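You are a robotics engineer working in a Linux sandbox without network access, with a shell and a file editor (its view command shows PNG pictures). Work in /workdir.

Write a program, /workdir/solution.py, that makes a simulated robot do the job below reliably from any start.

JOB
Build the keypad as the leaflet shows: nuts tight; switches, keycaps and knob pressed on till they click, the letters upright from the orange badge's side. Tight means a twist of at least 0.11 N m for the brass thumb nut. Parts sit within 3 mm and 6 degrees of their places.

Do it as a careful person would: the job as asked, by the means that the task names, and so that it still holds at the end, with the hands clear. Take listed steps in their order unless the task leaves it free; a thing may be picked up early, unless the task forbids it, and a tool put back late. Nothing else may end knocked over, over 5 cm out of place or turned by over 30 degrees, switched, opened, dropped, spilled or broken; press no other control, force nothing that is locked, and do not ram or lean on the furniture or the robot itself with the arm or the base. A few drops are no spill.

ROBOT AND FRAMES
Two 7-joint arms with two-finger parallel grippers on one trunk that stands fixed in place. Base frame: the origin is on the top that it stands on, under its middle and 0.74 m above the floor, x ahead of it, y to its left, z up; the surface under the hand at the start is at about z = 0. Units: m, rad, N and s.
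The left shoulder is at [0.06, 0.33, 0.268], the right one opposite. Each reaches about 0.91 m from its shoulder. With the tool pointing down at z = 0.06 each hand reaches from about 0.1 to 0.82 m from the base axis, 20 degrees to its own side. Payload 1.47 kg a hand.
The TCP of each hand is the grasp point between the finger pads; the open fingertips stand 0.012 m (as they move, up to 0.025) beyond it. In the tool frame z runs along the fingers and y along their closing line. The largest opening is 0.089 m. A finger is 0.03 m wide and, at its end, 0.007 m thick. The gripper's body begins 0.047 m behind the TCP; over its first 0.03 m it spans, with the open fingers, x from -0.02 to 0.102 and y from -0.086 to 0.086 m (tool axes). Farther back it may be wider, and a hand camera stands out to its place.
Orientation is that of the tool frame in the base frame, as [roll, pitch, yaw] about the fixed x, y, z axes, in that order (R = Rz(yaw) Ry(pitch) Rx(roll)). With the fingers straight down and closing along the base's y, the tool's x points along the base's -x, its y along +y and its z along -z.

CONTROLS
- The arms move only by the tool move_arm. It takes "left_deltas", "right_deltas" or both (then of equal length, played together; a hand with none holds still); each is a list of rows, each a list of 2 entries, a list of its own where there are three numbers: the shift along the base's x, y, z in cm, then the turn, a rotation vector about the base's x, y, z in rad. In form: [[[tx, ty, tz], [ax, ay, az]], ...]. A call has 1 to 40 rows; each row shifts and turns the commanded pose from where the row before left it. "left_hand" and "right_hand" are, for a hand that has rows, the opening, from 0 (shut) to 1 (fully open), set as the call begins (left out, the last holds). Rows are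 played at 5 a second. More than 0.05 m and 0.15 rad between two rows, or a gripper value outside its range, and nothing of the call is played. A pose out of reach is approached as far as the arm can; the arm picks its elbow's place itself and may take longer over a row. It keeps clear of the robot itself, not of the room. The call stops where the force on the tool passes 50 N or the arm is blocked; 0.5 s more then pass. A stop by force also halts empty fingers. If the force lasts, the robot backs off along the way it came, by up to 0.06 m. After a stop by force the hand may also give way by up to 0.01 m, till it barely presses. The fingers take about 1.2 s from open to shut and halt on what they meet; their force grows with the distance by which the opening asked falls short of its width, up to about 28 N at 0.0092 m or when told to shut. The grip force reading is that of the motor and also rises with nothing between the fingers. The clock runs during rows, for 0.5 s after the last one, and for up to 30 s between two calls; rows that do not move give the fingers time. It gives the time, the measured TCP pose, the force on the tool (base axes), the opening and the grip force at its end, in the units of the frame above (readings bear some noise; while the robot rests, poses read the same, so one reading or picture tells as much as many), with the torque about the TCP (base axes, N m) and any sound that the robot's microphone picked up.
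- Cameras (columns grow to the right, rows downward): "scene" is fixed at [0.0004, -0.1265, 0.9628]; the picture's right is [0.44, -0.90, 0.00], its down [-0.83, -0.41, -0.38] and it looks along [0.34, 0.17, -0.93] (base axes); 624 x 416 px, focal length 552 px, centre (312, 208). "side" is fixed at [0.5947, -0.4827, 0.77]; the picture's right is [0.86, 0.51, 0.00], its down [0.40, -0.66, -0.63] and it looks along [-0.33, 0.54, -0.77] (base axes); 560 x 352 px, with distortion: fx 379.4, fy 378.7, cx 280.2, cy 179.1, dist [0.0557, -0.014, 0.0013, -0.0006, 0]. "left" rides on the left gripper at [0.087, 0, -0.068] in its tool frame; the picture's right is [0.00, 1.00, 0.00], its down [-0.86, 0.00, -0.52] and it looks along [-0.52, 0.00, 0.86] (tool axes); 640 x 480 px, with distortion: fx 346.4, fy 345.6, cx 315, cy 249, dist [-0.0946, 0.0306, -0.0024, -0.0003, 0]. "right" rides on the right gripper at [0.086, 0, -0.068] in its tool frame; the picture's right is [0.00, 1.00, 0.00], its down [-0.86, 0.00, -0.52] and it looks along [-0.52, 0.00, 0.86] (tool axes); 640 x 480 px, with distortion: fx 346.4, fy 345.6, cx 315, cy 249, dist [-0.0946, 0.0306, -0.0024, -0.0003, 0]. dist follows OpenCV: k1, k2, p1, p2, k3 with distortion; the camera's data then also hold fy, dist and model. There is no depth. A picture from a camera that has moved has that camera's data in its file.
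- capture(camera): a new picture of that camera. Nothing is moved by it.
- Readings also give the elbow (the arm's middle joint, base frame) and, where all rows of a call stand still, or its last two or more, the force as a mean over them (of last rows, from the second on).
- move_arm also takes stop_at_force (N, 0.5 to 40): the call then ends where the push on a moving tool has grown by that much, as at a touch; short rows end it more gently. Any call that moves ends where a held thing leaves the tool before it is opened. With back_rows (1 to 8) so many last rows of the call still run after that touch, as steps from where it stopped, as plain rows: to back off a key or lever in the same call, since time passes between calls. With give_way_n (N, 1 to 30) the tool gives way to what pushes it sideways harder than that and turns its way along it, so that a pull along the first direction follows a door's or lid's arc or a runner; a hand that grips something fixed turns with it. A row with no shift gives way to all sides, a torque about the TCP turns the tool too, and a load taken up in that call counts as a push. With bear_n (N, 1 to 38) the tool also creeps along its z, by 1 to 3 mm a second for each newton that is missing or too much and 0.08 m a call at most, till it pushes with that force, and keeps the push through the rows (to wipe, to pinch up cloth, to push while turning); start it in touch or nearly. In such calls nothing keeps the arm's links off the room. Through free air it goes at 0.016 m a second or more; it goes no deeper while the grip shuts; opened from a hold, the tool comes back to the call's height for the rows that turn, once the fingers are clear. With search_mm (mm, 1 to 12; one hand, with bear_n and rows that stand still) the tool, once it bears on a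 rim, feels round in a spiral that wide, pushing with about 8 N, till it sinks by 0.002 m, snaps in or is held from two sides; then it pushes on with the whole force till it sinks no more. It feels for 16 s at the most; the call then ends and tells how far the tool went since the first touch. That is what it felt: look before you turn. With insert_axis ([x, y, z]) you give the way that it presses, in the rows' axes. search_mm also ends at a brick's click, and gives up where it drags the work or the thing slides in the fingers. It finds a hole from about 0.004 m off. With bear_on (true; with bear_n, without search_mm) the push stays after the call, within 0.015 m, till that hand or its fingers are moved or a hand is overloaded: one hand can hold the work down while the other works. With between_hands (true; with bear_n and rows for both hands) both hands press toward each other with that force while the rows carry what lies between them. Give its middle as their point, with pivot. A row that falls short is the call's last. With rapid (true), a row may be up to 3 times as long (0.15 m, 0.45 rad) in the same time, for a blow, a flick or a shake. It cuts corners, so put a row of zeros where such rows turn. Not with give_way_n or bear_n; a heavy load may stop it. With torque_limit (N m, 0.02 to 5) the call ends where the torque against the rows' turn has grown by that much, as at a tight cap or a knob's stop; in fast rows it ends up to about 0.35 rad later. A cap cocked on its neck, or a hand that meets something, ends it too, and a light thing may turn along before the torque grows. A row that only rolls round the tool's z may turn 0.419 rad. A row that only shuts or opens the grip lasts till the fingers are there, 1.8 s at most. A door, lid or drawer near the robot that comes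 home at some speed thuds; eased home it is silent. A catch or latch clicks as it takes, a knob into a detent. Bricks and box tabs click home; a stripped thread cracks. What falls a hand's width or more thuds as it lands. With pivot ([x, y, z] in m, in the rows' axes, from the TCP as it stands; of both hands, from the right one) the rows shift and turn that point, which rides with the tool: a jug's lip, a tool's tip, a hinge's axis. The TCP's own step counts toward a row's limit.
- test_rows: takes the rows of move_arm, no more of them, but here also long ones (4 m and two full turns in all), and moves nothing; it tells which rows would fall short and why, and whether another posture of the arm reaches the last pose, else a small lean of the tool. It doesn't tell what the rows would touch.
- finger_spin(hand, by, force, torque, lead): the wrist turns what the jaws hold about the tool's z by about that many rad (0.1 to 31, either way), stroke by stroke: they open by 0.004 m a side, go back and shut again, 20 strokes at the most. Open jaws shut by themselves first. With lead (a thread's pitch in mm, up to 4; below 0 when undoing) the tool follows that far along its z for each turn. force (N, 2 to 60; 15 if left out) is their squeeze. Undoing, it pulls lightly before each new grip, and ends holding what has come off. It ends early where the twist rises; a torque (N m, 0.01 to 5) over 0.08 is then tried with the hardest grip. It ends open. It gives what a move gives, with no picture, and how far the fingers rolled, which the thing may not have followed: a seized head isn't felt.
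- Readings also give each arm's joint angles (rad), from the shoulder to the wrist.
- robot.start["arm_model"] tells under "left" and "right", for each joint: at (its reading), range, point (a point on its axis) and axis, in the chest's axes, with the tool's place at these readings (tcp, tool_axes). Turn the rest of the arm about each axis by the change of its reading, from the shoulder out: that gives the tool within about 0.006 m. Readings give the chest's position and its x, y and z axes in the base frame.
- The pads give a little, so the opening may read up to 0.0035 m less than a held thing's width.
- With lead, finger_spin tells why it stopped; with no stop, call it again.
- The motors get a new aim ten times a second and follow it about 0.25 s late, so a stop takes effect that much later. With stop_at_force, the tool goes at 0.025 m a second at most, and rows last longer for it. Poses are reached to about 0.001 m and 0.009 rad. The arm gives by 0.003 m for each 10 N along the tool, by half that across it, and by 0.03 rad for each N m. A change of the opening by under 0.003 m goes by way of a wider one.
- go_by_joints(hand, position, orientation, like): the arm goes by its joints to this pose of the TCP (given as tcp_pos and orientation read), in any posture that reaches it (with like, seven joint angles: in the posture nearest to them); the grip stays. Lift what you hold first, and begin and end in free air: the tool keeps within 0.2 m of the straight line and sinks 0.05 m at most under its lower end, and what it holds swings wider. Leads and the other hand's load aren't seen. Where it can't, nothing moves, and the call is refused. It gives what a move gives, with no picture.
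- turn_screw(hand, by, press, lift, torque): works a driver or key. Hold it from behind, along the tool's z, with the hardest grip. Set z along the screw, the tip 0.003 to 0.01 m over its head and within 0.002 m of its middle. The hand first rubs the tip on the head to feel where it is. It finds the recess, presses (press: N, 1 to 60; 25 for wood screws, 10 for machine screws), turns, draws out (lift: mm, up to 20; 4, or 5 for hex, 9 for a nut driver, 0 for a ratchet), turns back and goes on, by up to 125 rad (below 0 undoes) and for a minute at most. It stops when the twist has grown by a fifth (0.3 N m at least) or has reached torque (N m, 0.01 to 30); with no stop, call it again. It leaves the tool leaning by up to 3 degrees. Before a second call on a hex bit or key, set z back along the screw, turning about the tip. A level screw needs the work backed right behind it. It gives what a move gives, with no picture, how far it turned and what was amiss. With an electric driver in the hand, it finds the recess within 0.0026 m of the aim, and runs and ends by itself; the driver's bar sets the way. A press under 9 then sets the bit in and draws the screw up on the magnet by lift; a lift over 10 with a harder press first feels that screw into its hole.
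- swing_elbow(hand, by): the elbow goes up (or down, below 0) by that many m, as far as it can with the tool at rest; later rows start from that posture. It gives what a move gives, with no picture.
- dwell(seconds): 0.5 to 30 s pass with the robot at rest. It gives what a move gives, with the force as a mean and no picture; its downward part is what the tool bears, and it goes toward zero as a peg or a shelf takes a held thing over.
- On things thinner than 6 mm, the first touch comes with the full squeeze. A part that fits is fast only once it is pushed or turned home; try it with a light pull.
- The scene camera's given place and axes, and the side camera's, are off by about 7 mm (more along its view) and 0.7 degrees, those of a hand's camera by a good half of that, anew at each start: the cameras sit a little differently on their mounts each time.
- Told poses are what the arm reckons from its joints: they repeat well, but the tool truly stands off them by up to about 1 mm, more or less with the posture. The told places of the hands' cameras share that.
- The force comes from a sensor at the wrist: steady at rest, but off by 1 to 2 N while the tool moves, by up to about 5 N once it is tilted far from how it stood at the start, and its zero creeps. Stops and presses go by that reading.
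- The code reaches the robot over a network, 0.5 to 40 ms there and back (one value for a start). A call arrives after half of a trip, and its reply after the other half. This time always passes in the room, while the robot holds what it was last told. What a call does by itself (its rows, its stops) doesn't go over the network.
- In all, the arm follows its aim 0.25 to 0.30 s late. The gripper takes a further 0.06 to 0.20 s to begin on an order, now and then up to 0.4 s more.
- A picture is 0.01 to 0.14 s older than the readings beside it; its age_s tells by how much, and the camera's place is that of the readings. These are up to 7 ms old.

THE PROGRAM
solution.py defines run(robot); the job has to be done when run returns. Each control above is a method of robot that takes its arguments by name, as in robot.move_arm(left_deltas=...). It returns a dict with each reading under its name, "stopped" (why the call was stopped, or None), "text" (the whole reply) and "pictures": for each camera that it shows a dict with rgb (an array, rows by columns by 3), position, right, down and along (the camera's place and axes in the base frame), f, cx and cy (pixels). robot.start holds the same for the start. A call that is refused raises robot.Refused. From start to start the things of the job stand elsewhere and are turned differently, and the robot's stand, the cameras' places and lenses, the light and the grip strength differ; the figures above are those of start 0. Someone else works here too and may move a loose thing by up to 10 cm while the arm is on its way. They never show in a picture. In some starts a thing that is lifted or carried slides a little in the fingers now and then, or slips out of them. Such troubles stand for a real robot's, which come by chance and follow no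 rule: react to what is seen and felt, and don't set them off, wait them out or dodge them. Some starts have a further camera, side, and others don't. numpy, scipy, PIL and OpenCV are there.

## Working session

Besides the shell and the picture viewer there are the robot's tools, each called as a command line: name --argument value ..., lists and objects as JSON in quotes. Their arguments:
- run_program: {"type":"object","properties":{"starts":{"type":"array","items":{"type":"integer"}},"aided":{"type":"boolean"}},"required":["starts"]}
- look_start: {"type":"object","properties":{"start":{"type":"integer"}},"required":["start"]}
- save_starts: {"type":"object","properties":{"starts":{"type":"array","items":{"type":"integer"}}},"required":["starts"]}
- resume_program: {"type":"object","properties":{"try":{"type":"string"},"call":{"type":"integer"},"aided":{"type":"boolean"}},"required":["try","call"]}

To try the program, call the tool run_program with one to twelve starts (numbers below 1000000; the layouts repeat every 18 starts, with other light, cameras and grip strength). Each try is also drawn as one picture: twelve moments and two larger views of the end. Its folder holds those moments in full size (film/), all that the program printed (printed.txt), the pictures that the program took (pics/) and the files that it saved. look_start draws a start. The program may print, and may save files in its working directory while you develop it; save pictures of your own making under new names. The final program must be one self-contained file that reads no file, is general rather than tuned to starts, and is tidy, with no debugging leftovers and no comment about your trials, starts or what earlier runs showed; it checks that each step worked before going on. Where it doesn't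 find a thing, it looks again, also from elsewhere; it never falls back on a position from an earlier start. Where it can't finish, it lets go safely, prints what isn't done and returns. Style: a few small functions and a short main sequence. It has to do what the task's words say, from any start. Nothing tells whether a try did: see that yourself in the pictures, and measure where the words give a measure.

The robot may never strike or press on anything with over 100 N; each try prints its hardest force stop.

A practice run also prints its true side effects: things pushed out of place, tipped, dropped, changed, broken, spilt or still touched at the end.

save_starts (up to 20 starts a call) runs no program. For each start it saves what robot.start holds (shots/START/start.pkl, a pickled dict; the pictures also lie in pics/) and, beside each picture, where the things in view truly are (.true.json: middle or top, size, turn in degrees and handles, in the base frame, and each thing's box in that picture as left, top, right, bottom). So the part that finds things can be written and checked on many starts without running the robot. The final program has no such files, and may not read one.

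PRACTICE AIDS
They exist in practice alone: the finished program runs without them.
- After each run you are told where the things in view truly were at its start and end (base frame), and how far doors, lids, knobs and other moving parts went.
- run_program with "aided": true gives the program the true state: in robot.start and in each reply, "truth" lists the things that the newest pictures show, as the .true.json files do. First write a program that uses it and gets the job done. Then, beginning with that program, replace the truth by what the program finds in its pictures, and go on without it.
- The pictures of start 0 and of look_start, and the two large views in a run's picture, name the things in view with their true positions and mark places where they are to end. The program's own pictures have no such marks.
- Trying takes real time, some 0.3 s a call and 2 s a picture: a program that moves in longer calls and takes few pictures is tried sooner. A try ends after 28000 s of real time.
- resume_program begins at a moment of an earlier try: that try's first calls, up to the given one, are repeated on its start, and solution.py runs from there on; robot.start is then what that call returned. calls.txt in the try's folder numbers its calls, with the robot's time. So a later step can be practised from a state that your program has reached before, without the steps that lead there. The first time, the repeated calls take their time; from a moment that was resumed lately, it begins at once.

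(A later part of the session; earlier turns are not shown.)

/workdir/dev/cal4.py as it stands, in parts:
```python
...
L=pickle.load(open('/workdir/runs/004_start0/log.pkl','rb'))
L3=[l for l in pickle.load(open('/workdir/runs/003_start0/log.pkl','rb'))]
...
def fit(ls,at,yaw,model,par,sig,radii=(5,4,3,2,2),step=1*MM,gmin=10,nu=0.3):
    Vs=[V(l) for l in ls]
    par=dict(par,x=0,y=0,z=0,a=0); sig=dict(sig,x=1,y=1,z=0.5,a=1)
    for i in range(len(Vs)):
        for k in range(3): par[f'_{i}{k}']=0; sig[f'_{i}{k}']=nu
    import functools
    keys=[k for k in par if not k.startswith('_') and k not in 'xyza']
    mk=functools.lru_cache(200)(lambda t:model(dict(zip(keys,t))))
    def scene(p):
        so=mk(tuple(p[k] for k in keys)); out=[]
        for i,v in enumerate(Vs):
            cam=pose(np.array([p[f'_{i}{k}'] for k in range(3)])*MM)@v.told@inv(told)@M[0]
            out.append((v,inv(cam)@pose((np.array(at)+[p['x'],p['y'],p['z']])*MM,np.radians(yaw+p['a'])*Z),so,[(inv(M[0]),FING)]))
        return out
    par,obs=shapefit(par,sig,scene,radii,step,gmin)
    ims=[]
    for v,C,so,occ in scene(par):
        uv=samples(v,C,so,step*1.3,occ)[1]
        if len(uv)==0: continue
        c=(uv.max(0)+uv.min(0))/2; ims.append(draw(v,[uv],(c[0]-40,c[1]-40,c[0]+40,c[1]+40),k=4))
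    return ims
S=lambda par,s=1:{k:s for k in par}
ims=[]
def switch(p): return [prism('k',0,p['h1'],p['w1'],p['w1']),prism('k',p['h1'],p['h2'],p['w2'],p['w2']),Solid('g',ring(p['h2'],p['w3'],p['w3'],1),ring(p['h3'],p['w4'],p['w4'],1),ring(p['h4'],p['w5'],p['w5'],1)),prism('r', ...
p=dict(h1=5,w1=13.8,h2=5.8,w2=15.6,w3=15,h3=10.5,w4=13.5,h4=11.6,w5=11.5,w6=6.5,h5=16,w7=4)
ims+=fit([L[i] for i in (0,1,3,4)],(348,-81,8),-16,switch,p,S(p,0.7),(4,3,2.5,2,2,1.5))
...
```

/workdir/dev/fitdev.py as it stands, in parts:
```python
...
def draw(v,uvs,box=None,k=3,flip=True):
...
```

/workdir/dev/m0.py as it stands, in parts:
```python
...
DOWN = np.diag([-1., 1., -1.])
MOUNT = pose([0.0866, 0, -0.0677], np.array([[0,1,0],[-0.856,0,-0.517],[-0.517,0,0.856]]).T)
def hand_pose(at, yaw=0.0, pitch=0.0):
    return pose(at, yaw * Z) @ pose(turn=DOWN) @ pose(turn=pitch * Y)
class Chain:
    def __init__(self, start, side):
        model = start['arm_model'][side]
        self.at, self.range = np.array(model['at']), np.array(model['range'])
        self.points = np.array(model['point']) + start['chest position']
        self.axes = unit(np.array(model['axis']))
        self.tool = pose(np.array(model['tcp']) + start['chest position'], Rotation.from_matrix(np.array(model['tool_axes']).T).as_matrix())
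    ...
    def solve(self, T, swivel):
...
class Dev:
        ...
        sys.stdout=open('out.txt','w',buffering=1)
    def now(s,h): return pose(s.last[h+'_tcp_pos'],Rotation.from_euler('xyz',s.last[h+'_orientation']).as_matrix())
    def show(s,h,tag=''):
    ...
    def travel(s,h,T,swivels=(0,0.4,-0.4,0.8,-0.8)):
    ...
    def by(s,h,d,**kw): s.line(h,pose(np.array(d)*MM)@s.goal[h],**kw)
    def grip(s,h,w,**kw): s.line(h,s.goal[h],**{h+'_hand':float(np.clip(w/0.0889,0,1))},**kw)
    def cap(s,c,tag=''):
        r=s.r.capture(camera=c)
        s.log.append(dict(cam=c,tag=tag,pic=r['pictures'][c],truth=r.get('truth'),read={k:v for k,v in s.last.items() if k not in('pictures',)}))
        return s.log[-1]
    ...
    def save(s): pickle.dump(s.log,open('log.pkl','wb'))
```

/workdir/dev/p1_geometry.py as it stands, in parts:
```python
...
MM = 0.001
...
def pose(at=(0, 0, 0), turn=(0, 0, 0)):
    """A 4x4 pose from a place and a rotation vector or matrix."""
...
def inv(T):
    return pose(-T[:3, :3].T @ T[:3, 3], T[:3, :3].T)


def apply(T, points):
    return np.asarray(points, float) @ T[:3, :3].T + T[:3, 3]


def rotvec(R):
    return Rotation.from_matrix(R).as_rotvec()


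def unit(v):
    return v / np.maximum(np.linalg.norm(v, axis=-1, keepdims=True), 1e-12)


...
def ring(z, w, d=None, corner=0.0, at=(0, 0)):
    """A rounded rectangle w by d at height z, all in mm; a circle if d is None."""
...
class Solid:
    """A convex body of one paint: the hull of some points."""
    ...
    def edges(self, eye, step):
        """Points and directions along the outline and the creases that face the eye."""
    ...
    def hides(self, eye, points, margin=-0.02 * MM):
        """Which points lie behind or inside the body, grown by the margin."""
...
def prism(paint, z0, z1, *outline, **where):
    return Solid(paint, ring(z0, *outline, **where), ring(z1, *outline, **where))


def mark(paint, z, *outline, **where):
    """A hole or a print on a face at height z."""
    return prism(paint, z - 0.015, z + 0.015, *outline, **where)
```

View /workdir/tmp/a.png

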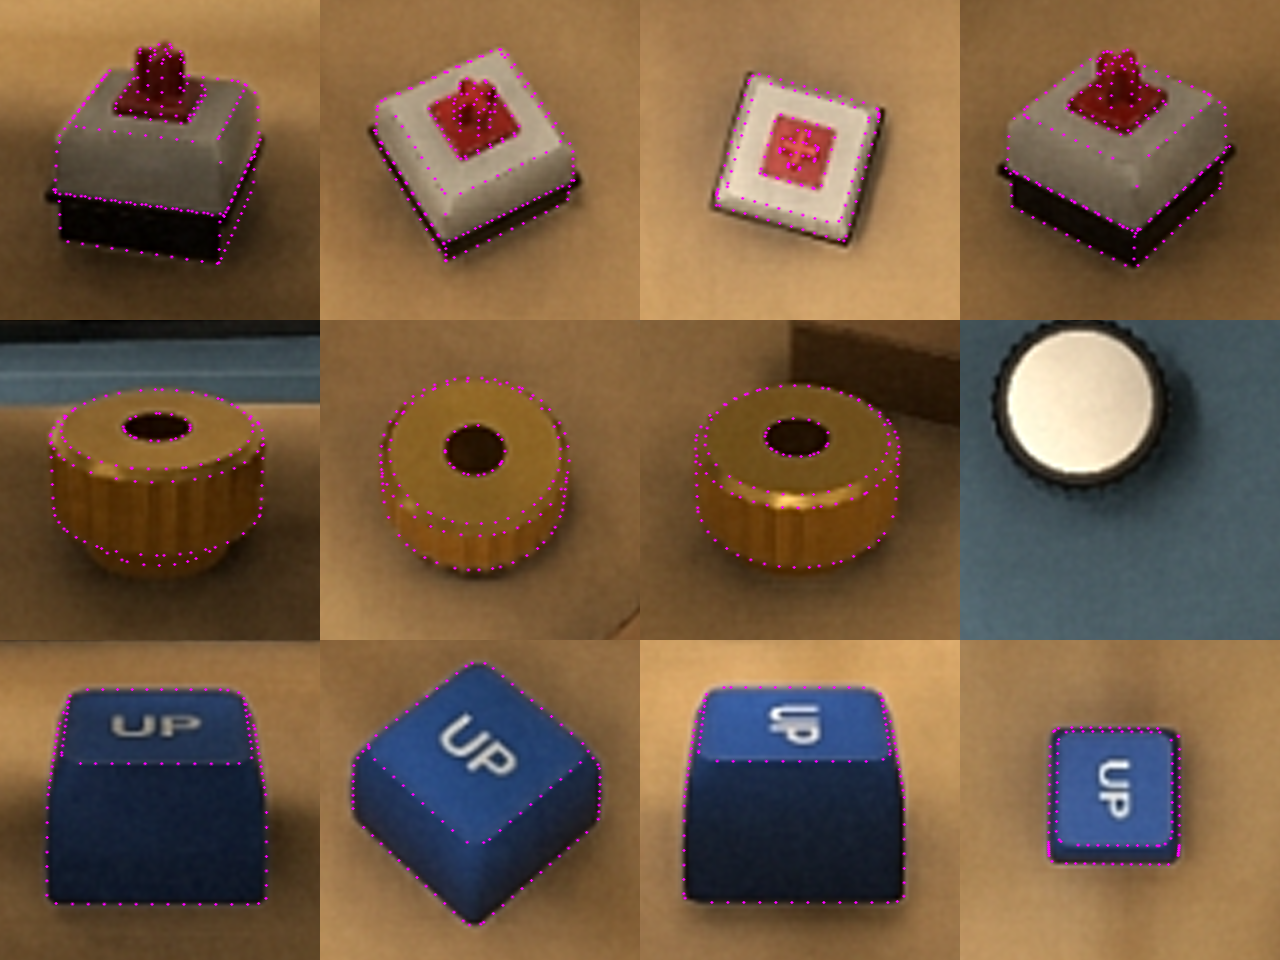

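```bash
cd /workdir/dev; python3 - <<'E'
s=open('cal4.py').read()
head=s[:s.index('ims=[]\ndef switch')]
exec(head.replace("ims.append(draw(v,[uv],(c[0]-40,c[1]-40,c[0]+40,c[1]+40),k=4))","ims.append(draw(v,[uv],(c[0]-100,c[1]-100,c[0]+100,c[1]+100),k=2))"))
def pcb(p): return [prism('g',0,1.6,p['l'],p['w'],p['c'])]+[mark('k',1.6,p['d'],at=(s*p['sx'],p['sy'])) for s in (-1,1)]+[prism('s',1.6,p['h1'],p['q'],p['q'],at=(p['ex'],0)),prism('s',p['h1'],p['h2'],p['d2'],at=(p['ex'],0)),prism('s',p['h2'],p['h3'],p['d3'],at=(p['ex'],0))]
p=dict(l=196,w=42,c=3,d=5.5,sx=87,sy=7,q=12,ex=55,h1=6,h2=10,d2=7,h3=20,d3=6)
ims=fit(L[12:22]+L3[11:12],(234,-191,8),1,pcb,p,S(p),(5,4,3,2,2),2*MM)
cv2.imwrite('/workdir/tmp/a.png',np.hstack([ims[3],ims[4],ims[7]]))
E
```

```text
res 0.095 3224 l=196.14(0.09) w=42.08(0.01) c=3.15(0.16) d=5.48(0.07) sx=86.98(0.06) sy=7.02(0.05) q=11.92(0.03) ex=55.15(0.05) h1=5.76(0.06) h2=10.83(0.05) d2=6.08(0.06) h3=18.45(0.07) d3=5.98(0.04) x=-0.38(0.05) y=0.31(0.01) z=-0.32(0.02) a=0.47(0.01)
```

View /workdir/tmp/a.png

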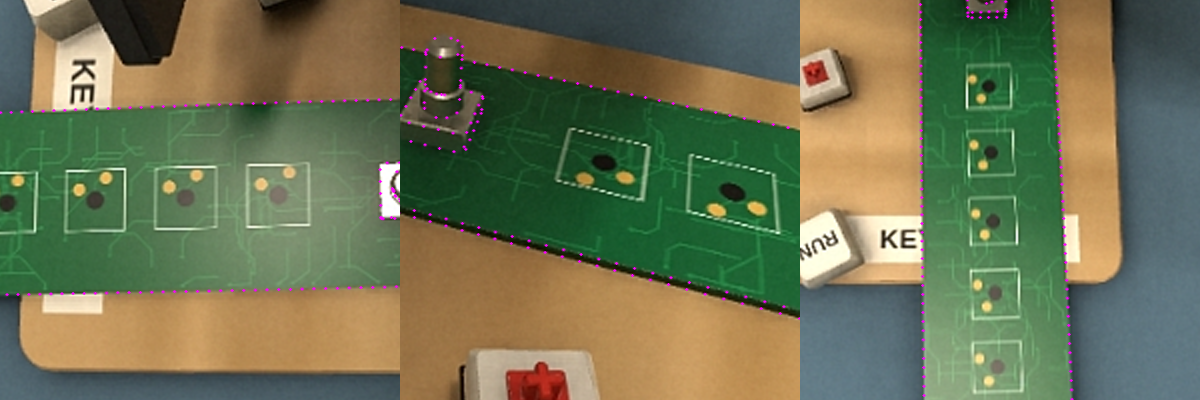

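```bash
cd /workdir
cat >> dev/p1_geometry.py <<'E'


# The parts, each with its origin in the middle of its underside. x runs along the row of keys
# (the reading direction) and y away from the badge.
STUDS = [(-87, 7), (87, 7)]
KEYS = [(-58 + 21 * i, 0) for i in range(5)]
SHAFT = (55, 0)
CAPS = ['red', 'green', 'yellow', 'blue', 'white']


def strip(paint, thickness):
    return [prism(paint, 0, thickness, 196, 42, 3)] + [mark('hole', thickness, 5.5, at=at) for at in STUDS]


def keycap(paint):
    return [Solid(paint, ring(0, 18, 18, 1.3), ring(8.5, 17.5, 17.5, 1.6), ring(12, 15.2, 15.2, 1.7)),
            mark('hole', 0, 5.6, 5.6)]


SHAPES = {
    'base': [prism('metal', 0, 10.8, 199.6, 51.4, 4)]
            + [Solid('metal', ring(11, 4.8, at=at), ring(25.5, 4.8, at=at), ring(26.6, 3, at=at)) for at in STUDS],
    'foam': strip('foam', 3),
    'circuit board': strip('circuit', 1.6)
                     + [prism('metal', 1.6, 5.8, 12, 12, at=SHAFT), prism('metal', 5.8, 19, 6, at=SHAFT)],
    'plate': strip('purple', 5) + [mark('hole', 5, 14, 14, at=at) for at in KEYS] + [mark('hole', 5, 14.7, 14.7, at=SHAFT)],
    'nut': [prism('brass', 0, 3, 12.5), Solid('brass', ring(3, 17.7), ring(9.8, 17.7), ring(10.6, 16)),
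            mark('hole', 10.6, 5.6), mark('hole', 0, 5.6)],
    'switch': [prism('black', 0, 4.4, 13.8, 13.8), prism('black', 4.4, 5, 15.4, 15.4),
               Solid('grey', ring(5, 14.7, 14.7, 1), ring(9.6, 14.2, 14.2, 1), ring(10.9, 12.4, 12.4, 1)),
               prism('stem', 10.9, 11.5, 6.5, 6.5), prism('stem', 11.5, 15.6, 3.8, 3.8, 1.5)],
    'knob': [prism('black', 0, 16, 18), mark('silver', 16, 15), mark('hole', 0, 6.5)],
    **{colour: keycap(colour) for colour in CAPS},
}


# The gripper. A finger's origin is in the middle of its pad's end, with y pointing outward.

def finger_plate(y0, y1, y1_behind, width, z0, z1, corner):
    pad = ring(y0, width, z0 - z1, corner, at=(0, (z0 + z1) / 2))[:, [0, 2, 1]]
    back = pad.copy()
    back[:, 1] = np.interp(pad[:, 2] / MM, [z1, z0], [y1_behind, y1]) * MM
    return Solid('finger', pad, back)


FINGER = [finger_plate(0, 2, 2, 28, -1, -37.1, 0.6), finger_plate(2, 6.7, 8.35, 32.6, 0, -38, 3),
          finger_plate(5, 13.85, 13.95, 16.9, -11.1, -45, 0.3),
          Solid('finger', *[ring(x, 11.9, at=(10.95, -45.4))[:, [2, 0, 1]] for x in (-13.8, 13.8)])]
LINKAGE = Solid('finger', np.array([(x, y, z) for x in (-15, 15) for y, z in
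                                    ((3, -44), (18, -45), (42, -58), (42, -85), (-12, -85))]) * MM)


def tip_reach(width):
    """How far the fingertips stand beyond the TCP at this opening."""
    return -31.9 * MM + np.sqrt((56.3 * MM) ** 2 - (width / 2 - 8.6 * MM) ** 2)


def finger_poses(width):
    return [pose(turn=a * Z) @ pose([0, width / 2, tip_reach(width)]) for a in (0, np.pi)]
E
cat > dev/p2_view.py <<'E'


# ---------------------------------------------------------------- pictures

def sample(image, uv, how=cv2.INTER_LINEAR):
    """The image's values at pixel places of any shape."""
    flat = np.asarray(uv, np.float32).reshape(-1, 2)
    block = np.resize(flat, (len(flat) // 512 + 1, 512, 2))
    values = cv2.remap(image, block, None, how, borderMode=cv2.BORDER_REPLICATE)
    return values.reshape(-1, *image.shape[2:])[:len(flat)].reshape(*np.shape(uv)[:-1], *image.shape[2:])


class View:
    """A hand camera's picture, with the pose of the tool that carried the camera."""

    def __init__(self, picture, tool, mount, width):
        self.rgb = picture['rgb'].astype(np.float32)
        self.focal = np.array([picture['f'], picture.get('fy', picture['f'])])
        self.centre = np.array([picture['cx'], picture['cy']])
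        self.dist = np.array(picture.get('dist', np.zeros(5)))
        self.tool, self.camera, self.width = tool, tool @ mount, width
        self.eye = self.camera[:3, 3]
        self.blockers = [(tool @ F, FINGER + [LINKAGE]) for F in finger_poses(width)]

    def project(self, points):
        q = (points - self.eye) @ self.camera[:3, :3]
        x, y = (np.clip(q[..., k] / np.maximum(q[..., 2], 1e-3), -1.6, 1.6) for k in (0, 1))
        k1, k2, p1, p2, k3 = self.dist
        r2 = x * x + y * y
        gain = 1 + r2 * (k1 + r2 * (k2 + r2 * k3))
        return np.stack([x * gain + 2 * p1 * x * y + p2 * (r2 + 2 * x * x),
                         y * gain + p1 * (r2 + 2 * y * y) + 2 * p2 * x * y], -1) * self.focal + self.centre

    def shows(self, uv, border=5):
        return ((uv > border) & (uv < np.array(self.rgb.shape[1::-1]) - 1 - border)).all(-1)

    def edge_points(self, shape, T, step, blockers):
        """The shape's visible edge points in its own frame, with their pixels and normals there."""
        eye, found = apply(inv(T), self.eye), []
        for solid in shape:
            points, along = solid.edges(eye, step)
            seen = np.ones(len(points), bool)
            for other in shape:
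                if other is not solid:
                    seen &= ~other.hides(eye, points)
            found.append(np.c_[points, along][seen])
        found = np.vstack(found)
        for B, solids in blockers:
            for solid in solids:
                found = found[~solid.hides(apply(inv(B), self.eye), apply(inv(B) @ T, found[:, :3]), 0.7 * MM)]
        uv = self.project(apply(T, found[:, :3]))
        run = unit(self.project(apply(T, found[:, :3] + 0.1 * MM * found[:, 3:])) - uv)
        seen = self.shows(uv)
        return found[seen, :3], uv[seen], np.c_[run[:, 1], -run[:, 0]][seen]

    def nearest_edges(self, uv, normal, radius):
        """The shift along each normal to the picture's edge there, and that edge's strength."""
        steps = np.arange(-radius - 1, radius + 1.1, 0.5)
        line = uv[:, None] + steps[:, None] * normal[:, None]
        across = np.c_[-normal[:, 1], normal[:, 0]][:, None]
        profile = sum(sample(self.rgb, line + k * across, cv2.INTER_CUBIC) for k in (-1, 0, 1)) / 3
        slope = np.linalg.norm(profile[:, 2:] - profile[:, :-2], axis=2)
        slope /= np.sqrt(profile[:, 1:-1].mean((1, 2)) / 80 + 0.1)[:, None]
        before, peak, after, steps = slope[:, :-2], slope[:, 1:-1], slope[:, 2:], steps[2:-2]
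        merit = np.sqrt(peak) * (peak >= before) * (peak > after) * np.exp(-(steps / radius) ** 2)
        best = np.arange(len(uv)), merit.argmax(1)
        bend = np.minimum(before[best] - 2 * peak[best] + after[best], -1e-6)
        shift = steps[best[1]] + np.clip(0.25 * (before[best] - after[best]) / bend, -0.5, 0.5)
        return shift, peak[best] * (merit[best] > 0)


def edge_equations(view, shape, T, radius, step, blockers, frame):
    """Rows that tie a small motion of the frame (on which the shape rides) to the picture's edges."""
    points, uv, normal = view.edge_points(shape, T, step, blockers)
    shift, strength = view.nearest_edges(uv, normal, radius)
    points = apply(inv(frame) @ T, points)
    rate = np.stack([((view.project(apply(frame, points + 1e-5 * e)) - uv) * normal).sum(1) / 1e-5 for e in (X, Y, Z)], 1)
    return np.c_[rate, np.cross(points, rate)], shift, np.clip(strength / 12, 0, 1) ** 2, uv, normal


def robust_step(J, shift, weight, radius, slack, moved):
    """The motion that best explains the shifts, held back by the slack around the first guess."""
    stiffness, step = 1 / np.square(slack), np.zeros(len(slack))
    for scale in (1.0, 0.6, 0.4, 0.3, 0.25, 0.25):
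        w = weight / (1 + ((shift - J @ step) / (scale * radius)) ** 2) ** 2 / (0.5 * radius) ** 2
        step = np.linalg.solve(J.T @ (J * w[:, None]) + np.diag(stiffness), J.T @ (w * shift) - stiffness * moved)
    return step


def fit_edges(views, shape, T, slack, radii=(5, 4, 3, 2, 2), step=1 * MM, blockers=()):
    """Refines a pose on the pictures' edges. Returns it and the share of its edges that were found."""
    moved, share = np.zeros(6), 0.0
    for radius in radii:
        rows = [edge_equations(v, shape, T, radius, step, v.blockers + list(blockers), T)[:3] for v in views]
        J, shift, weight = (np.concatenate(a) for a in zip(*rows))
        if len(shift) < 12:
            return T, 0.0
        change = robust_step(J, shift, weight, radius, slack, moved)
        T, moved = T @ pose(change[:3], change[3:]), moved + change
        share = np.mean(weight * (np.abs(shift - J @ change) < 0.9))
    return T, share


def fit_mount(shots, mount):
    """Finds where the camera truly sits on the hand from the outlines of the hand's own fingers.
    Shots are (picture, opening). Returns the mount and the median miss in pixels."""
    slack, moved = [4 * MM] * 3 + [0.005] * 3, np.zeros(6)
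    for radius in (30, 24, 18, 12, 8, 5, 3, 2, 2, 2):
        rows = []
        for picture, width in shots:
            view = View(picture, np.eye(4), mount, width)
            view.rgb = np.clip(view.rgb, 0, 255)
            for F in finger_poses(width):
                J, shift, weight, uv, normal = edge_equations(view, FINGER, F, radius, 1.5 * MM, [], mount)
                shift, weight = finger_outline(view, F, uv, normal, radius)
                rows.append((J, shift, weight))
        J, shift, weight = (np.concatenate(a) for a in zip(*rows))
        change = robust_step(-J, shift, weight, radius, slack, moved)
        mount, moved = mount @ pose(change[:3], change[3:]), moved + change
    return mount, np.median(np.abs(shift + J @ change)[weight > 0.5]), (weight > 0.5).sum()


def finger_outline(view, F, uv, normal, radius):
    """Like nearest_edges, but only for the finger's outline: steps from dark to bright."""
    mask = np.zeros(view.rgb.shape[:2], np.float32)
    for solid in FINGER:
        cv2.fillConvexPoly(mask, cv2.convexHull(view.project(apply(F, solid.corners)).round().astype(np.int32)), 1)
    outward = sample(mask, uv - 2.5 * normal) - sample(mask, uv + 2.5 * normal)
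    steps = np.arange(-radius - 3, radius + 3.1, 0.5)
    sign = np.where(outward < 0, -1, 1)
    grey = sample(view.rgb, uv[:, None] + steps[:, None] * (sign[:, None] * normal)[:, None], cv2.INTER_CUBIC).mean(2)
    inside, outside, rise = grey[:, :-12], grey[:, 12:], grey[:, 7:-5] - grey[:, 5:-7]
    merit = rise / (inside + 20) * (outside > 1.5 * inside + 8)
    best = np.clip(merit.argmax(1), 1, merit.shape[1] - 2)
    i = np.arange(len(uv))
    best = np.clip(best + np.stack([rise[i, best + k] for k in (-1, 0, 1)]).argmax(0) - 1, 1, merit.shape[1] - 2)
    before, peak, after = (rise[i, best + k] for k in (-1, 0, 1))
    shift = steps[6:-6][best] + np.clip(0.25 * (before - after) / np.minimum(before - 2 * peak + after, -1e-6), -0.5, 0.5)
    return sign * shift, (np.abs(outward) > 0.9) * (merit[i, best] > 0.1) * 1.0
E
cat > dev/load.py <<'E'
import sys, pickle, glob, time, json, os
for f in sorted(glob.glob('/workdir/dev/p[0-9]_*.py')): exec(compile(open(f).read(),f,'exec'))
np.set_printoptions(precision=3, suppress=True, linewidth=200)
def told_cam(p): return pose(p['position'],Rotation.from_matrix(np.array([p['right'],p['down'],p['along']]).T).as_matrix())
def told_tool(r,h): return pose(r[h+'_tcp_pos'],Rotation.from_euler('xyz',r[h+'_orientation']).as_matrix())
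def overlay(v,items,box=None,k=3,step=1.5*MM):
    """items: (shape,T)"""
    uv=np.vstack([v.edge_points(s,T,step,[])[1] for s,T in items]+[np.zeros((0,2))])
    if box is None: box=(0,0,640,480)
    elif np.isscalar(box): c=(uv.max(0)+uv.min(0))/2 if len(uv) else np.array([320,240]); box=(c[0]-box,c[1]-box,c[0]+box,c[1]+box)
    x0,y0=int(box[0]),int(box[1]); w,h=int(round(box[2]-box[0])),int(round(box[3]-box[1]))
    im=cv2.warpAffine(v.rgb[:,:,::-1].astype(np.uint8),np.array([[k,0,-k*x0+(k-1)/2],[0,k,-k*y0+(k-1)/2]],float),(k*w,k*h),flags=cv2.INTER_CUBIC)
    for u in uv: cv2.circle(im,tuple(np.round((k*(u-[x0,y0])+(k-1)/2)*16).astype(int)),12,(255,0,255),-1,cv2.LINE_AA,4)
    return im
def sheet(ims,cols,path='/workdir/tmp/a.png'):
    h=max(i.shape[0] for i in ims); w=max(i.shape[1] for i in ims)
    out=np.zeros((-(-len(ims)//cols)*h,cols*w,3),np.uint8)
    for n,i in enumerate(ims): out[n//cols*h:n//cols*h+i.shape[0],n%cols*w:n%cols*w+i.shape[1]]=i
    cv2.imwrite(path,out)
def text(im,s,y=12):
    im=np.ascontiguousarray(im); cv2.putText(im,s,(2,y),0,0.42,(0,0,0),3); cv2.putText(im,s,(2,y),0,0.42,(255,255,255),1); return im
E
cat > dev/t.py <<'E'
exec(open('load.py').read())
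M=pickle.load(open('../tmp/mounts.pkl','rb'))
def d(A,B): D=inv(A)@B; return np.r_[D[:3,3],rotvec(D[:3,:3])]*1e3
for s in (0,16):
    L=[l for l in pickle.load(open(f'../runs/003_start{s}/log.pkl','rb')) if l['tag']=='finger']
    m0=inv(told_tool(L[0]['read'],'right'))@told_cam(L[0]['pic'])
    for idx in ([0],[4],[6],[0,4],[0,2,6],[1,3,5]):
        t=time.time(); m,r,n=fit_mount([(L[i]['pic'],L[i]['read']['right_width']) for i in idx],m0)
        print(s,idx,d(M[s],m),round(r,3),n,round(time.time()-t,2))
for s in range(18):
    st=pickle.load(open(f'../shots/{s}/start.pkl','rb'))
    o=[]
    for h in ('left','right'):
        p=st['pictures'][h]; m0=inv(told_tool(st,h))@told_cam(p)
        m,r,n=fit_mount([(p,st[h+'_width'])],m0); o.append(f'{d(m0,m).round(1)} {r:.2f} {n}')
    print(s,*o)
E
cd dev; python3 t.py
```

```text
0 [0] [-0.489  0.325 -0.288 -0.131  1.526  0.927] 0.142 178 0.09
0 [4] [-0.569  0.432  0.359 -0.517  2.067  0.088] 0.143 187 0.1
0 [6] [-0.496  0.108 -0.349 -1.569  1.757  0.555] 0.243 226 0.09
0 [0, 4] [-0.23   0.257 -0.191 -1.113 -0.117  1.671] 0.215 366 0.17
0 [0, 2, 6] [-0.275  0.268 -0.198 -0.764  0.105  1.483] 0.216 570 0.26
0 [1, 3, 5] [-0.34   0.439 -0.002  0.116  0.548  1.29 ] 0.14 546 0.27
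16 [0] [ 0.169  0.115  0.232  2.417 -3.361  1.861] 0.259 160 0.07
16 [4] [ 0.012  0.191  0.141  1.769 -2.492  1.324] 0.33 146 0.09
16 [6] [-0.349 -0.136 -0.816  1.721  0.867  1.358] 0.159 184 0.09
16 [0, 4] [ 0.024  0.035  0.287  1.035 -2.351  1.502] 0.308 305 0.16
16 [0, 2, 6] [-0.176  0.063  0.272  1.    -0.641  1.257] 0.317 501 0.24
16 [1, 3, 5] [-0.197  0.077  0.161  1.244 -0.537  1.17 ] 0.22 444 0.25
0 [-2.5  0.  -1.1  0.7  0.8  1.7] 0.22 165 [ 1.4 -1.1 -9.1  0.7 -1.4  1.6] 0.14 178
1 [ 0.6 -2.5  6.   2.  -2.1 -2.3] 0.20 162 [-2.  -1.1  1.5 -2.6  1.6  6. ] 0.14 171
2 [ 1.  -0.5  4.5 -0.6 -0.3  3.4] 0.24 166 [ 1.2  0.3 -8.4 -0.7  2.2  9.2] 0.27 186
3 [ 0.5 -2.7 -6.   1.2 -1.8 -2.3] 0.19 172 [-0.1  2.   5.8  2.5  0.4  4.2] 0.18 162
4 [-1.1 -0.8  3.3  1.5 -0.9  2.5] 0.19 170 [ 4.1 -0.1 -7.  -0.1 -0.5 -5.6] 0.14 172
5 [ 2.3 -0.8  3.6 -1.5  1.8 -3.6] 0.17 165 [ 3.1  0.8  0.3  0.6  2.2 -1.1] 0.16 168
6 [ 1.1 -0.   1.8  3.4 -0.1 -1.8] 0.26 175 [ 0.6  3.3  0.4 -0.1 -1.4  0.9] 0.32 177
7 [-4.3  3.1  0.4 -0.4 -1.1  3.3] 0.20 167 [ 3.7  0.9 -3.8 -0.3  2.9  2.8] 0.15 176
8 [ 1.1  1.8  2.   0.1  1.3 -3.5] 0.13 166 [ -1.6   0.2 -11.4  -0.8   0.7   1.4] 0.40 187
9 [-0.8 -1.7  2.4  0.9  1.8  1.2] 0.17 176 [ 1.2 -0.3 -2.9 -0.1 -3.  -4.1] 0.16 182
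10 [ 0.8 -3.7 -5.7  1.   1.7  0.7] 0.11 174 [ 2.5 -2.3 10.1  0.4  4.2  4.2] 0.21 138
11 [-2.4  3.  -2.8 -0.3 -3.7 -2.2] 0.13 177 [-2.4 -6.   9.5  2.  -5.1 -6.3] 0.14 137
12 [-1.1  1.   3.3 -2.5  0.4  0.4] 0.17 174 [ 1.   2.6 -5.   1.4 -1.  -6.7] 0.15 188
13 [-1.8 -2.5 -6.7  3.4  3.1  2.7] 0.12 175 [-3.9  1.9 -3.3  1.7  0.3  1.1] 0.20 155
14 [ 1.1  2.7  0.2  1.   1.5 -2.8] 0.16 169 [-0.   0.8 -4.5  0.8  0.9  0.4] 0.13 180
15 [-2.1 -3.8  5.2 -1.5 -1.4  3. ] 0.30 154 [ 3.7 -1.1 -2.   0.1  4.6  3.1] 0.15 172
16 [-1.9  0.9  1.1  2.3  2.8  9.1] 0.35 176 [-0.8 -3.4  2.6 -0.6  1.4  2. ] 0.23 158
17 [ 2.9 -1.6  0.9 -1.   1.7  1.9] 0.13 167 [-1.   1.2 -2.   2.3  0.4 -0.7] 0.14 170
```

```bash
cd /workdir; cat > dev/m1.py <<'E'
class Dv(Dev):
    def calibrate(s,h):
        shots=[]
        for w in (0.0889,0.05,0.022):
            s.grip(h,w); l=s.cap(h,'finger'); shots.append((l['pic'],s.last[h+'_width']))
        p=l['pic']; told=pose(p['position'],Rotation.from_matrix(np.array([p['right'],p['down'],p['along']]).T).as_matrix())
        m,r,n=fit_mount(shots,MOUNT0); print('mount',h,(inv(MOUNT0)@m)[:3,3]*1e3,r,n)
        if not hasattr(s,'mount'): s.mount={}
        s.mount[h]=m
    def look(s,h,tag=''):
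        l=s.cap(h,tag); l['mount']=s.mount[h]
        return View(l['pic'],s.now(h),s.mount[h],s.last[h+'_width'])
    def truth(s,name,near=None):
        T=[t for t in (s.last.get('truth') or s.r.start['truth']) if name in t['name']] or [t for t in s.r.start['truth'] if name in t['name']]
        t=T[0] if near is None else min(T,key=lambda t:np.hypot(t['centre'][0]-near[0],t['centre'][1]-near[1]))
        print('truth',t['name'],t['centre'],t['yaw'],t['tilt'],t['foot_top_z'])
        return pose([*t['centre'][:2],t['foot_top_z'][0]],np.radians(t['yaw'])*Z)
    def precise(s,h,T,tol=0.3e-3,tries=4):
        aim=T.copy()
        for k in range(tries):
            s.line(h,aim)
            e=T[:3,3]-s.now(h)[:3,3]; w=rotvec(T[:3,:3]@s.now(h)[:3,:3].T)
            if np.hypot(*e[:2])<tol and abs(w[2])<0.003: break
            if k<tries-1: s.line(h,pose([0,0,0.004])@aim)
    def snap(s,name,v,items):
        im=v.rgb[:,:,::-1].astype(np.uint8); im=cv2.resize(im,None,fx=2,fy=2,interpolation=cv2.INTER_CUBIC)
        for sh,T in items:
            for u in v.edge_points(sh,T,1.5*MM,[])[1]: cv2.circle(im,tuple(np.round((2*u+0.5)*16).astype(int)),12,(255,0,255),-1,cv2.LINE_AA,4)
        cv2.imwrite(f'v{len(s.log):03d}_{name}.jpg',im)
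MOUNT0=pose([0.0866,0,-0.0677],Rotation.from_matrix(MOUNT[:3,:3]).as_matrix())
def ps(T): return f'{T[:3,3]*1e3} {np.degrees(Rotation.from_matrix(T[:3,:3]).as_euler("xyz")).round(2)}'
def grasp_pose(T,flip,width,tipz,dx=0):
    """tool over part T, closing along the part's y; fingertips at tipz in the part's frame"""
    return T@pose([dx,0,tipz+tip_reach(width)],flip*np.pi*Z)@pose(turn=DOWN)
def upright(T):
    return pose(T[:3,3],np.arctan2(T[1,0],T[0,0])*Z)
FLAT=[3*MM,3*MM,0.7*MM,0.004,0.004,0.05]
E
cat > dev/e4.py <<'E'
def lay(b,h,name,key,level,tipz,squeeze):
    sh=SHAPES[key]
    T=b.truth(name); B=b.truth('base')
    for flip in (0,1):
        G=grasp_pose(T,flip,0.042,tipz)
        if G[0,0]<0.5 and b.travel(h,pose([0,0,0.09])@G): break
    b.grip(h,0.06)
    v=b.look(h,key); T,q=fit_edges([v],sh,T,FLAT,(8,5,3,2,2),2*MM); print(key,ps(T),q); b.snap(key,v,[(sh,T)])
    G=grasp_pose(upright(T),flip,0.042,tipz)
    b.grip(h,0.052)
    b.line(h,pose([0,0,0.008])@G); b.line(h,G,step=0.004,stop_at_force=4)
    b.grip(h,0.042-squeeze); b.by(h,[0,0,0]); H=inv(b.now(h))@T
    b.by(h,[0,0,60])
    v=b.look(h,'held'); T,q=fit_edges([v],sh,v.tool@H,[2*MM,2*MM,1*MM,0.03,0.02,0.02],(6,4,3,2,2),2*MM); H=inv(v.tool)@T; print('held',ps(H),q); b.snap('held',v,[(sh,T)])
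    P=B@pose([0,0,level])@inv(H)
    b.travel(h,pose([-0.06,0,0.07])@P)
    v=b.look(h,'over'); T,q=fit_edges([v],sh,v.tool@H,[2*MM,2*MM,1*MM,0.03,0.02,0.02],(4,3,2,2),2*MM); H=inv(v.tool)@T; print('held',ps(H),q)
    st=stack(level)
    B,q=fit_edges([v],st,B,FLAT,(6,4,3,2,2),2*MM,[(T,sh)]); print('base',ps(B),q); b.snap('over',v,[(sh,T),(st,B)])
    B=upright(B)
    P=B@pose([0,0,0.029])@inv(H)
    b.line(h,pose([0,0,0.02])@P); b.precise(h,P)
    v=b.look(h,'near'); b.snap('near',v,[(sh,v.tool@H),(st,B)])
    end=B@pose([0,0,max(level,0.0115-tipz)+0.0005])@inv(H)
    b.line(h,end,step=0.002,stop_at_force=5)
    v=b.look(h,'down'); b.snap('down',v,[(sh,v.tool@H),(st,B)])
    b.grip(h,0.056); b.by(h,[0,0,80]); v=b.look(h,'done'); b.truth(name); b.snap('done',v,[(sh,B@pose([0,0,level]))])
def stack(level):
    s=list(SHAPES['base'])
    for k,z in (('foam',0.011),('circuit board',0.014),('plate',0.0156)):
        if z<level-1e-4: s+=[Solid(o.paint,o.corners+[0,0,z]) for o in SHAPES[k]]
    return s
def run(robot):
    b=Dv(robot)
    b.travel('left',hand_pose([0.27,0.25,0.15],0.0)); b.calibrate('left'); b.travel('left',hand_pose([0.22,0.5,0.25],0.0))
    b.travel('right',hand_pose([0.25,-0.1,0.15],0.0)); b.calibrate('right')
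    pickle.dump(b.mount,open('mount.pkl','wb'))
    flat=b.truth('circuit')[2,3]<0.012
    lay(b,'right','foam','foam',0.011,-0.003,0.003)
    lay(b,'right','circuit','circuit board',0.014,0.0003 if flat else -0.002,0.006)
    b.travel('right',hand_pose([0.3,-0.35,0.2],0.0))
    lay(b,'left','plate','plate',0.0156,-0.001,0.006)
    b.save()
E
cat dev/p1_geometry.py dev/p2_view.py dev/m0.py dev/m1.py dev/e4.py > solution.py
```

```text
(no output)
```

run_program --starts '[0,4]' --aided true

```text
start 0: the program ran to its end; ended at 96 s after 86 calls; force stops 0; side effects: none; picture: runs/006_start0/film.png
truly, at the start (base frame, m): keypad base middle [0.315, 0.05, 0.022], turned -90.0 degrees; foam strip middle [0.413, 0.12, 0.019], turned -90.0 degrees; keypad circuit board middle [0.234, -0.191, 0.018], turned 1.0 degrees; switch plate middle [0.335, 0.288, 0.02], turned 0.0 degrees; brass thumb nut middle [0.419, -0.02, 0.014], turned -96.0 degrees; brass thumb nut middle [0.263, 0.384, 0.006], turned 135.0 degrees; key switch middle [0.234, 0.054, 0.016], turned 123.0 degrees; key switch middle [0.269, 0.065, 0.016], turned 92.0 degrees; key switch middle [0.261, -0.139, 0.016], turned -160.0 degrees; key switch middle [0.397, -0.17, 0.016], turned 176.0 degrees; key switch middle [0.348, -0.081, 0.016], turned -16.0 degrees; red keycap middle [0.128, 0.092, 0.006], turned 30.0 degrees; green keycap middle [0.49, -0.207, 0.006], turned 161.0 degrees; yellow keycap middle [0.168, 0.017, 0.006], turned -139.0 degrees; blue keycap middle [0.237, -0.011, 0.014], turned -90.0 degrees; white keycap middle [0.21, -0.142, 0.014], turned 117.0 degrees
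truly, at the end (base frame, m): keypad base middle [0.315, 0.05, 0.022], turned -90.0 degrees; foam strip middle [0.315, 0.05, 0.022], turned -90.0 degrees; keypad circuit board middle [0.234, -0.191, 0.018], turned 1.0 degrees; switch plate middle [0.315, 0.05, 0.026], turned -90.0 degrees; brass thumb nut middle [0.419, -0.02, 0.014], turned -96.0 degrees; brass thumb nut middle [0.263, 0.384, 0.006], turned 135.0 degrees; key switch middle [0.234, 0.054, 0.016], turned 123.0 degrees; key switch middle [0.269, 0.065, 0.016], turned 92.0 degrees; key switch middle [0.261, -0.139, 0.016], turned -160.0 degrees; key switch middle [0.397, -0.17, 0.016], turned 176.0 degrees; key switch middle [0.348, -0.081, 0.016], turned -16.0 degrees; red keycap middle [0.128, 0.092, 0.006], turned 30.0 degrees; green keycap middle [0.49, -0.207, 0.006], turned 161.0 degrees; yellow keycap middle [0.168, 0.017, 0.006], turned -139.0 degrees; blue keycap middle [0.237, -0.011, 0.014], turned -90.0 degrees; white keycap middle [0.21, -0.142, 0.014], turned 117.0 degrees

start 4: the program ran to its end; ended at 98 s after 88 calls; force stops 0; side effects: none; picture: runs/006_start4/film.png
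truly, at the start (base frame, m): keypad base middle [0.315, 0.0, 0.022], turned -90.0 degrees; foam strip middle [0.413, 0.07, 0.019], turned -90.0 degrees; keypad circuit board middle [0.413, -0.15, 0.027], turned -90.0 degrees; switch plate middle [0.335, 0.238, 0.02], turned 0.0 degrees; brass thumb nut middle [0.22, 0.297, 0.006], turned -108.0 degrees; brass thumb nut middle [0.127, -0.11, 0.006], turned 77.0 degrees; key switch middle [0.319, 0.191, 0.016], turned -125.0 degrees; key switch middle [0.184, -0.157, 0.008], turned -104.0 degrees; key switch middle [0.176, 0.126, 0.008], turned 19.0 degrees; key switch middle [0.129, -0.192, 0.008], turned 20.0 degrees; key switch middle [0.148, -0.233, 0.008], turned -63.0 degrees; red keycap middle [0.26, -0.317, 0.006], turned 102.0 degrees; green keycap middle [0.13, -0.149, 0.006], turned -35.0 degrees; yellow keycap middle [0.278, -0.209, 0.014], turned 51.0 degrees; blue keycap middle [0.429, -0.334, 0.006], turned -99.0 degrees; white keycap middle [0.295, -0.254, 0.014], turned 165.0 degrees
truly, at the end (base frame, m): keypad base middle [0.315, 0.0, 0.022], turned -90.0 degrees; foam strip middle [0.315, 0.0, 0.021], turned -90.0 degrees; keypad circuit board middle [0.315, 0.0, 0.033], turned -90.0 degrees; switch plate middle [0.315, 0.0, 0.027], turned -90.0 degrees; brass thumb nut middle [0.22, 0.297, 0.006], turned -108.0 degrees; brass thumb nut middle [0.127, -0.11, 0.006], turned 77.0 degrees; key switch middle [0.319, 0.191, 0.016], turned -125.0 degrees; key switch middle [0.184, -0.157, 0.008], turned -104.0 degrees; key switch middle [0.176, 0.126, 0.008], turned 19.0 degrees; key switch middle [0.129, -0.192, 0.008], turned 20.0 degrees; key switch middle [0.148, -0.233, 0.008], turned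 -63.0 degrees; red keycap middle [0.26, -0.317, 0.006], turned 102.0 degrees; green keycap middle [0.13, -0.149, 0.006], turned -35.0 degrees; yellow keycap middle [0.278, -0.209, 0.014], turned 51.0 degrees; blue keycap middle [0.429, -0.334, 0.006], turned -99.0 degrees; white keycap middle [0.295, -0.254, 0.014], turned 165.0 degrees
```

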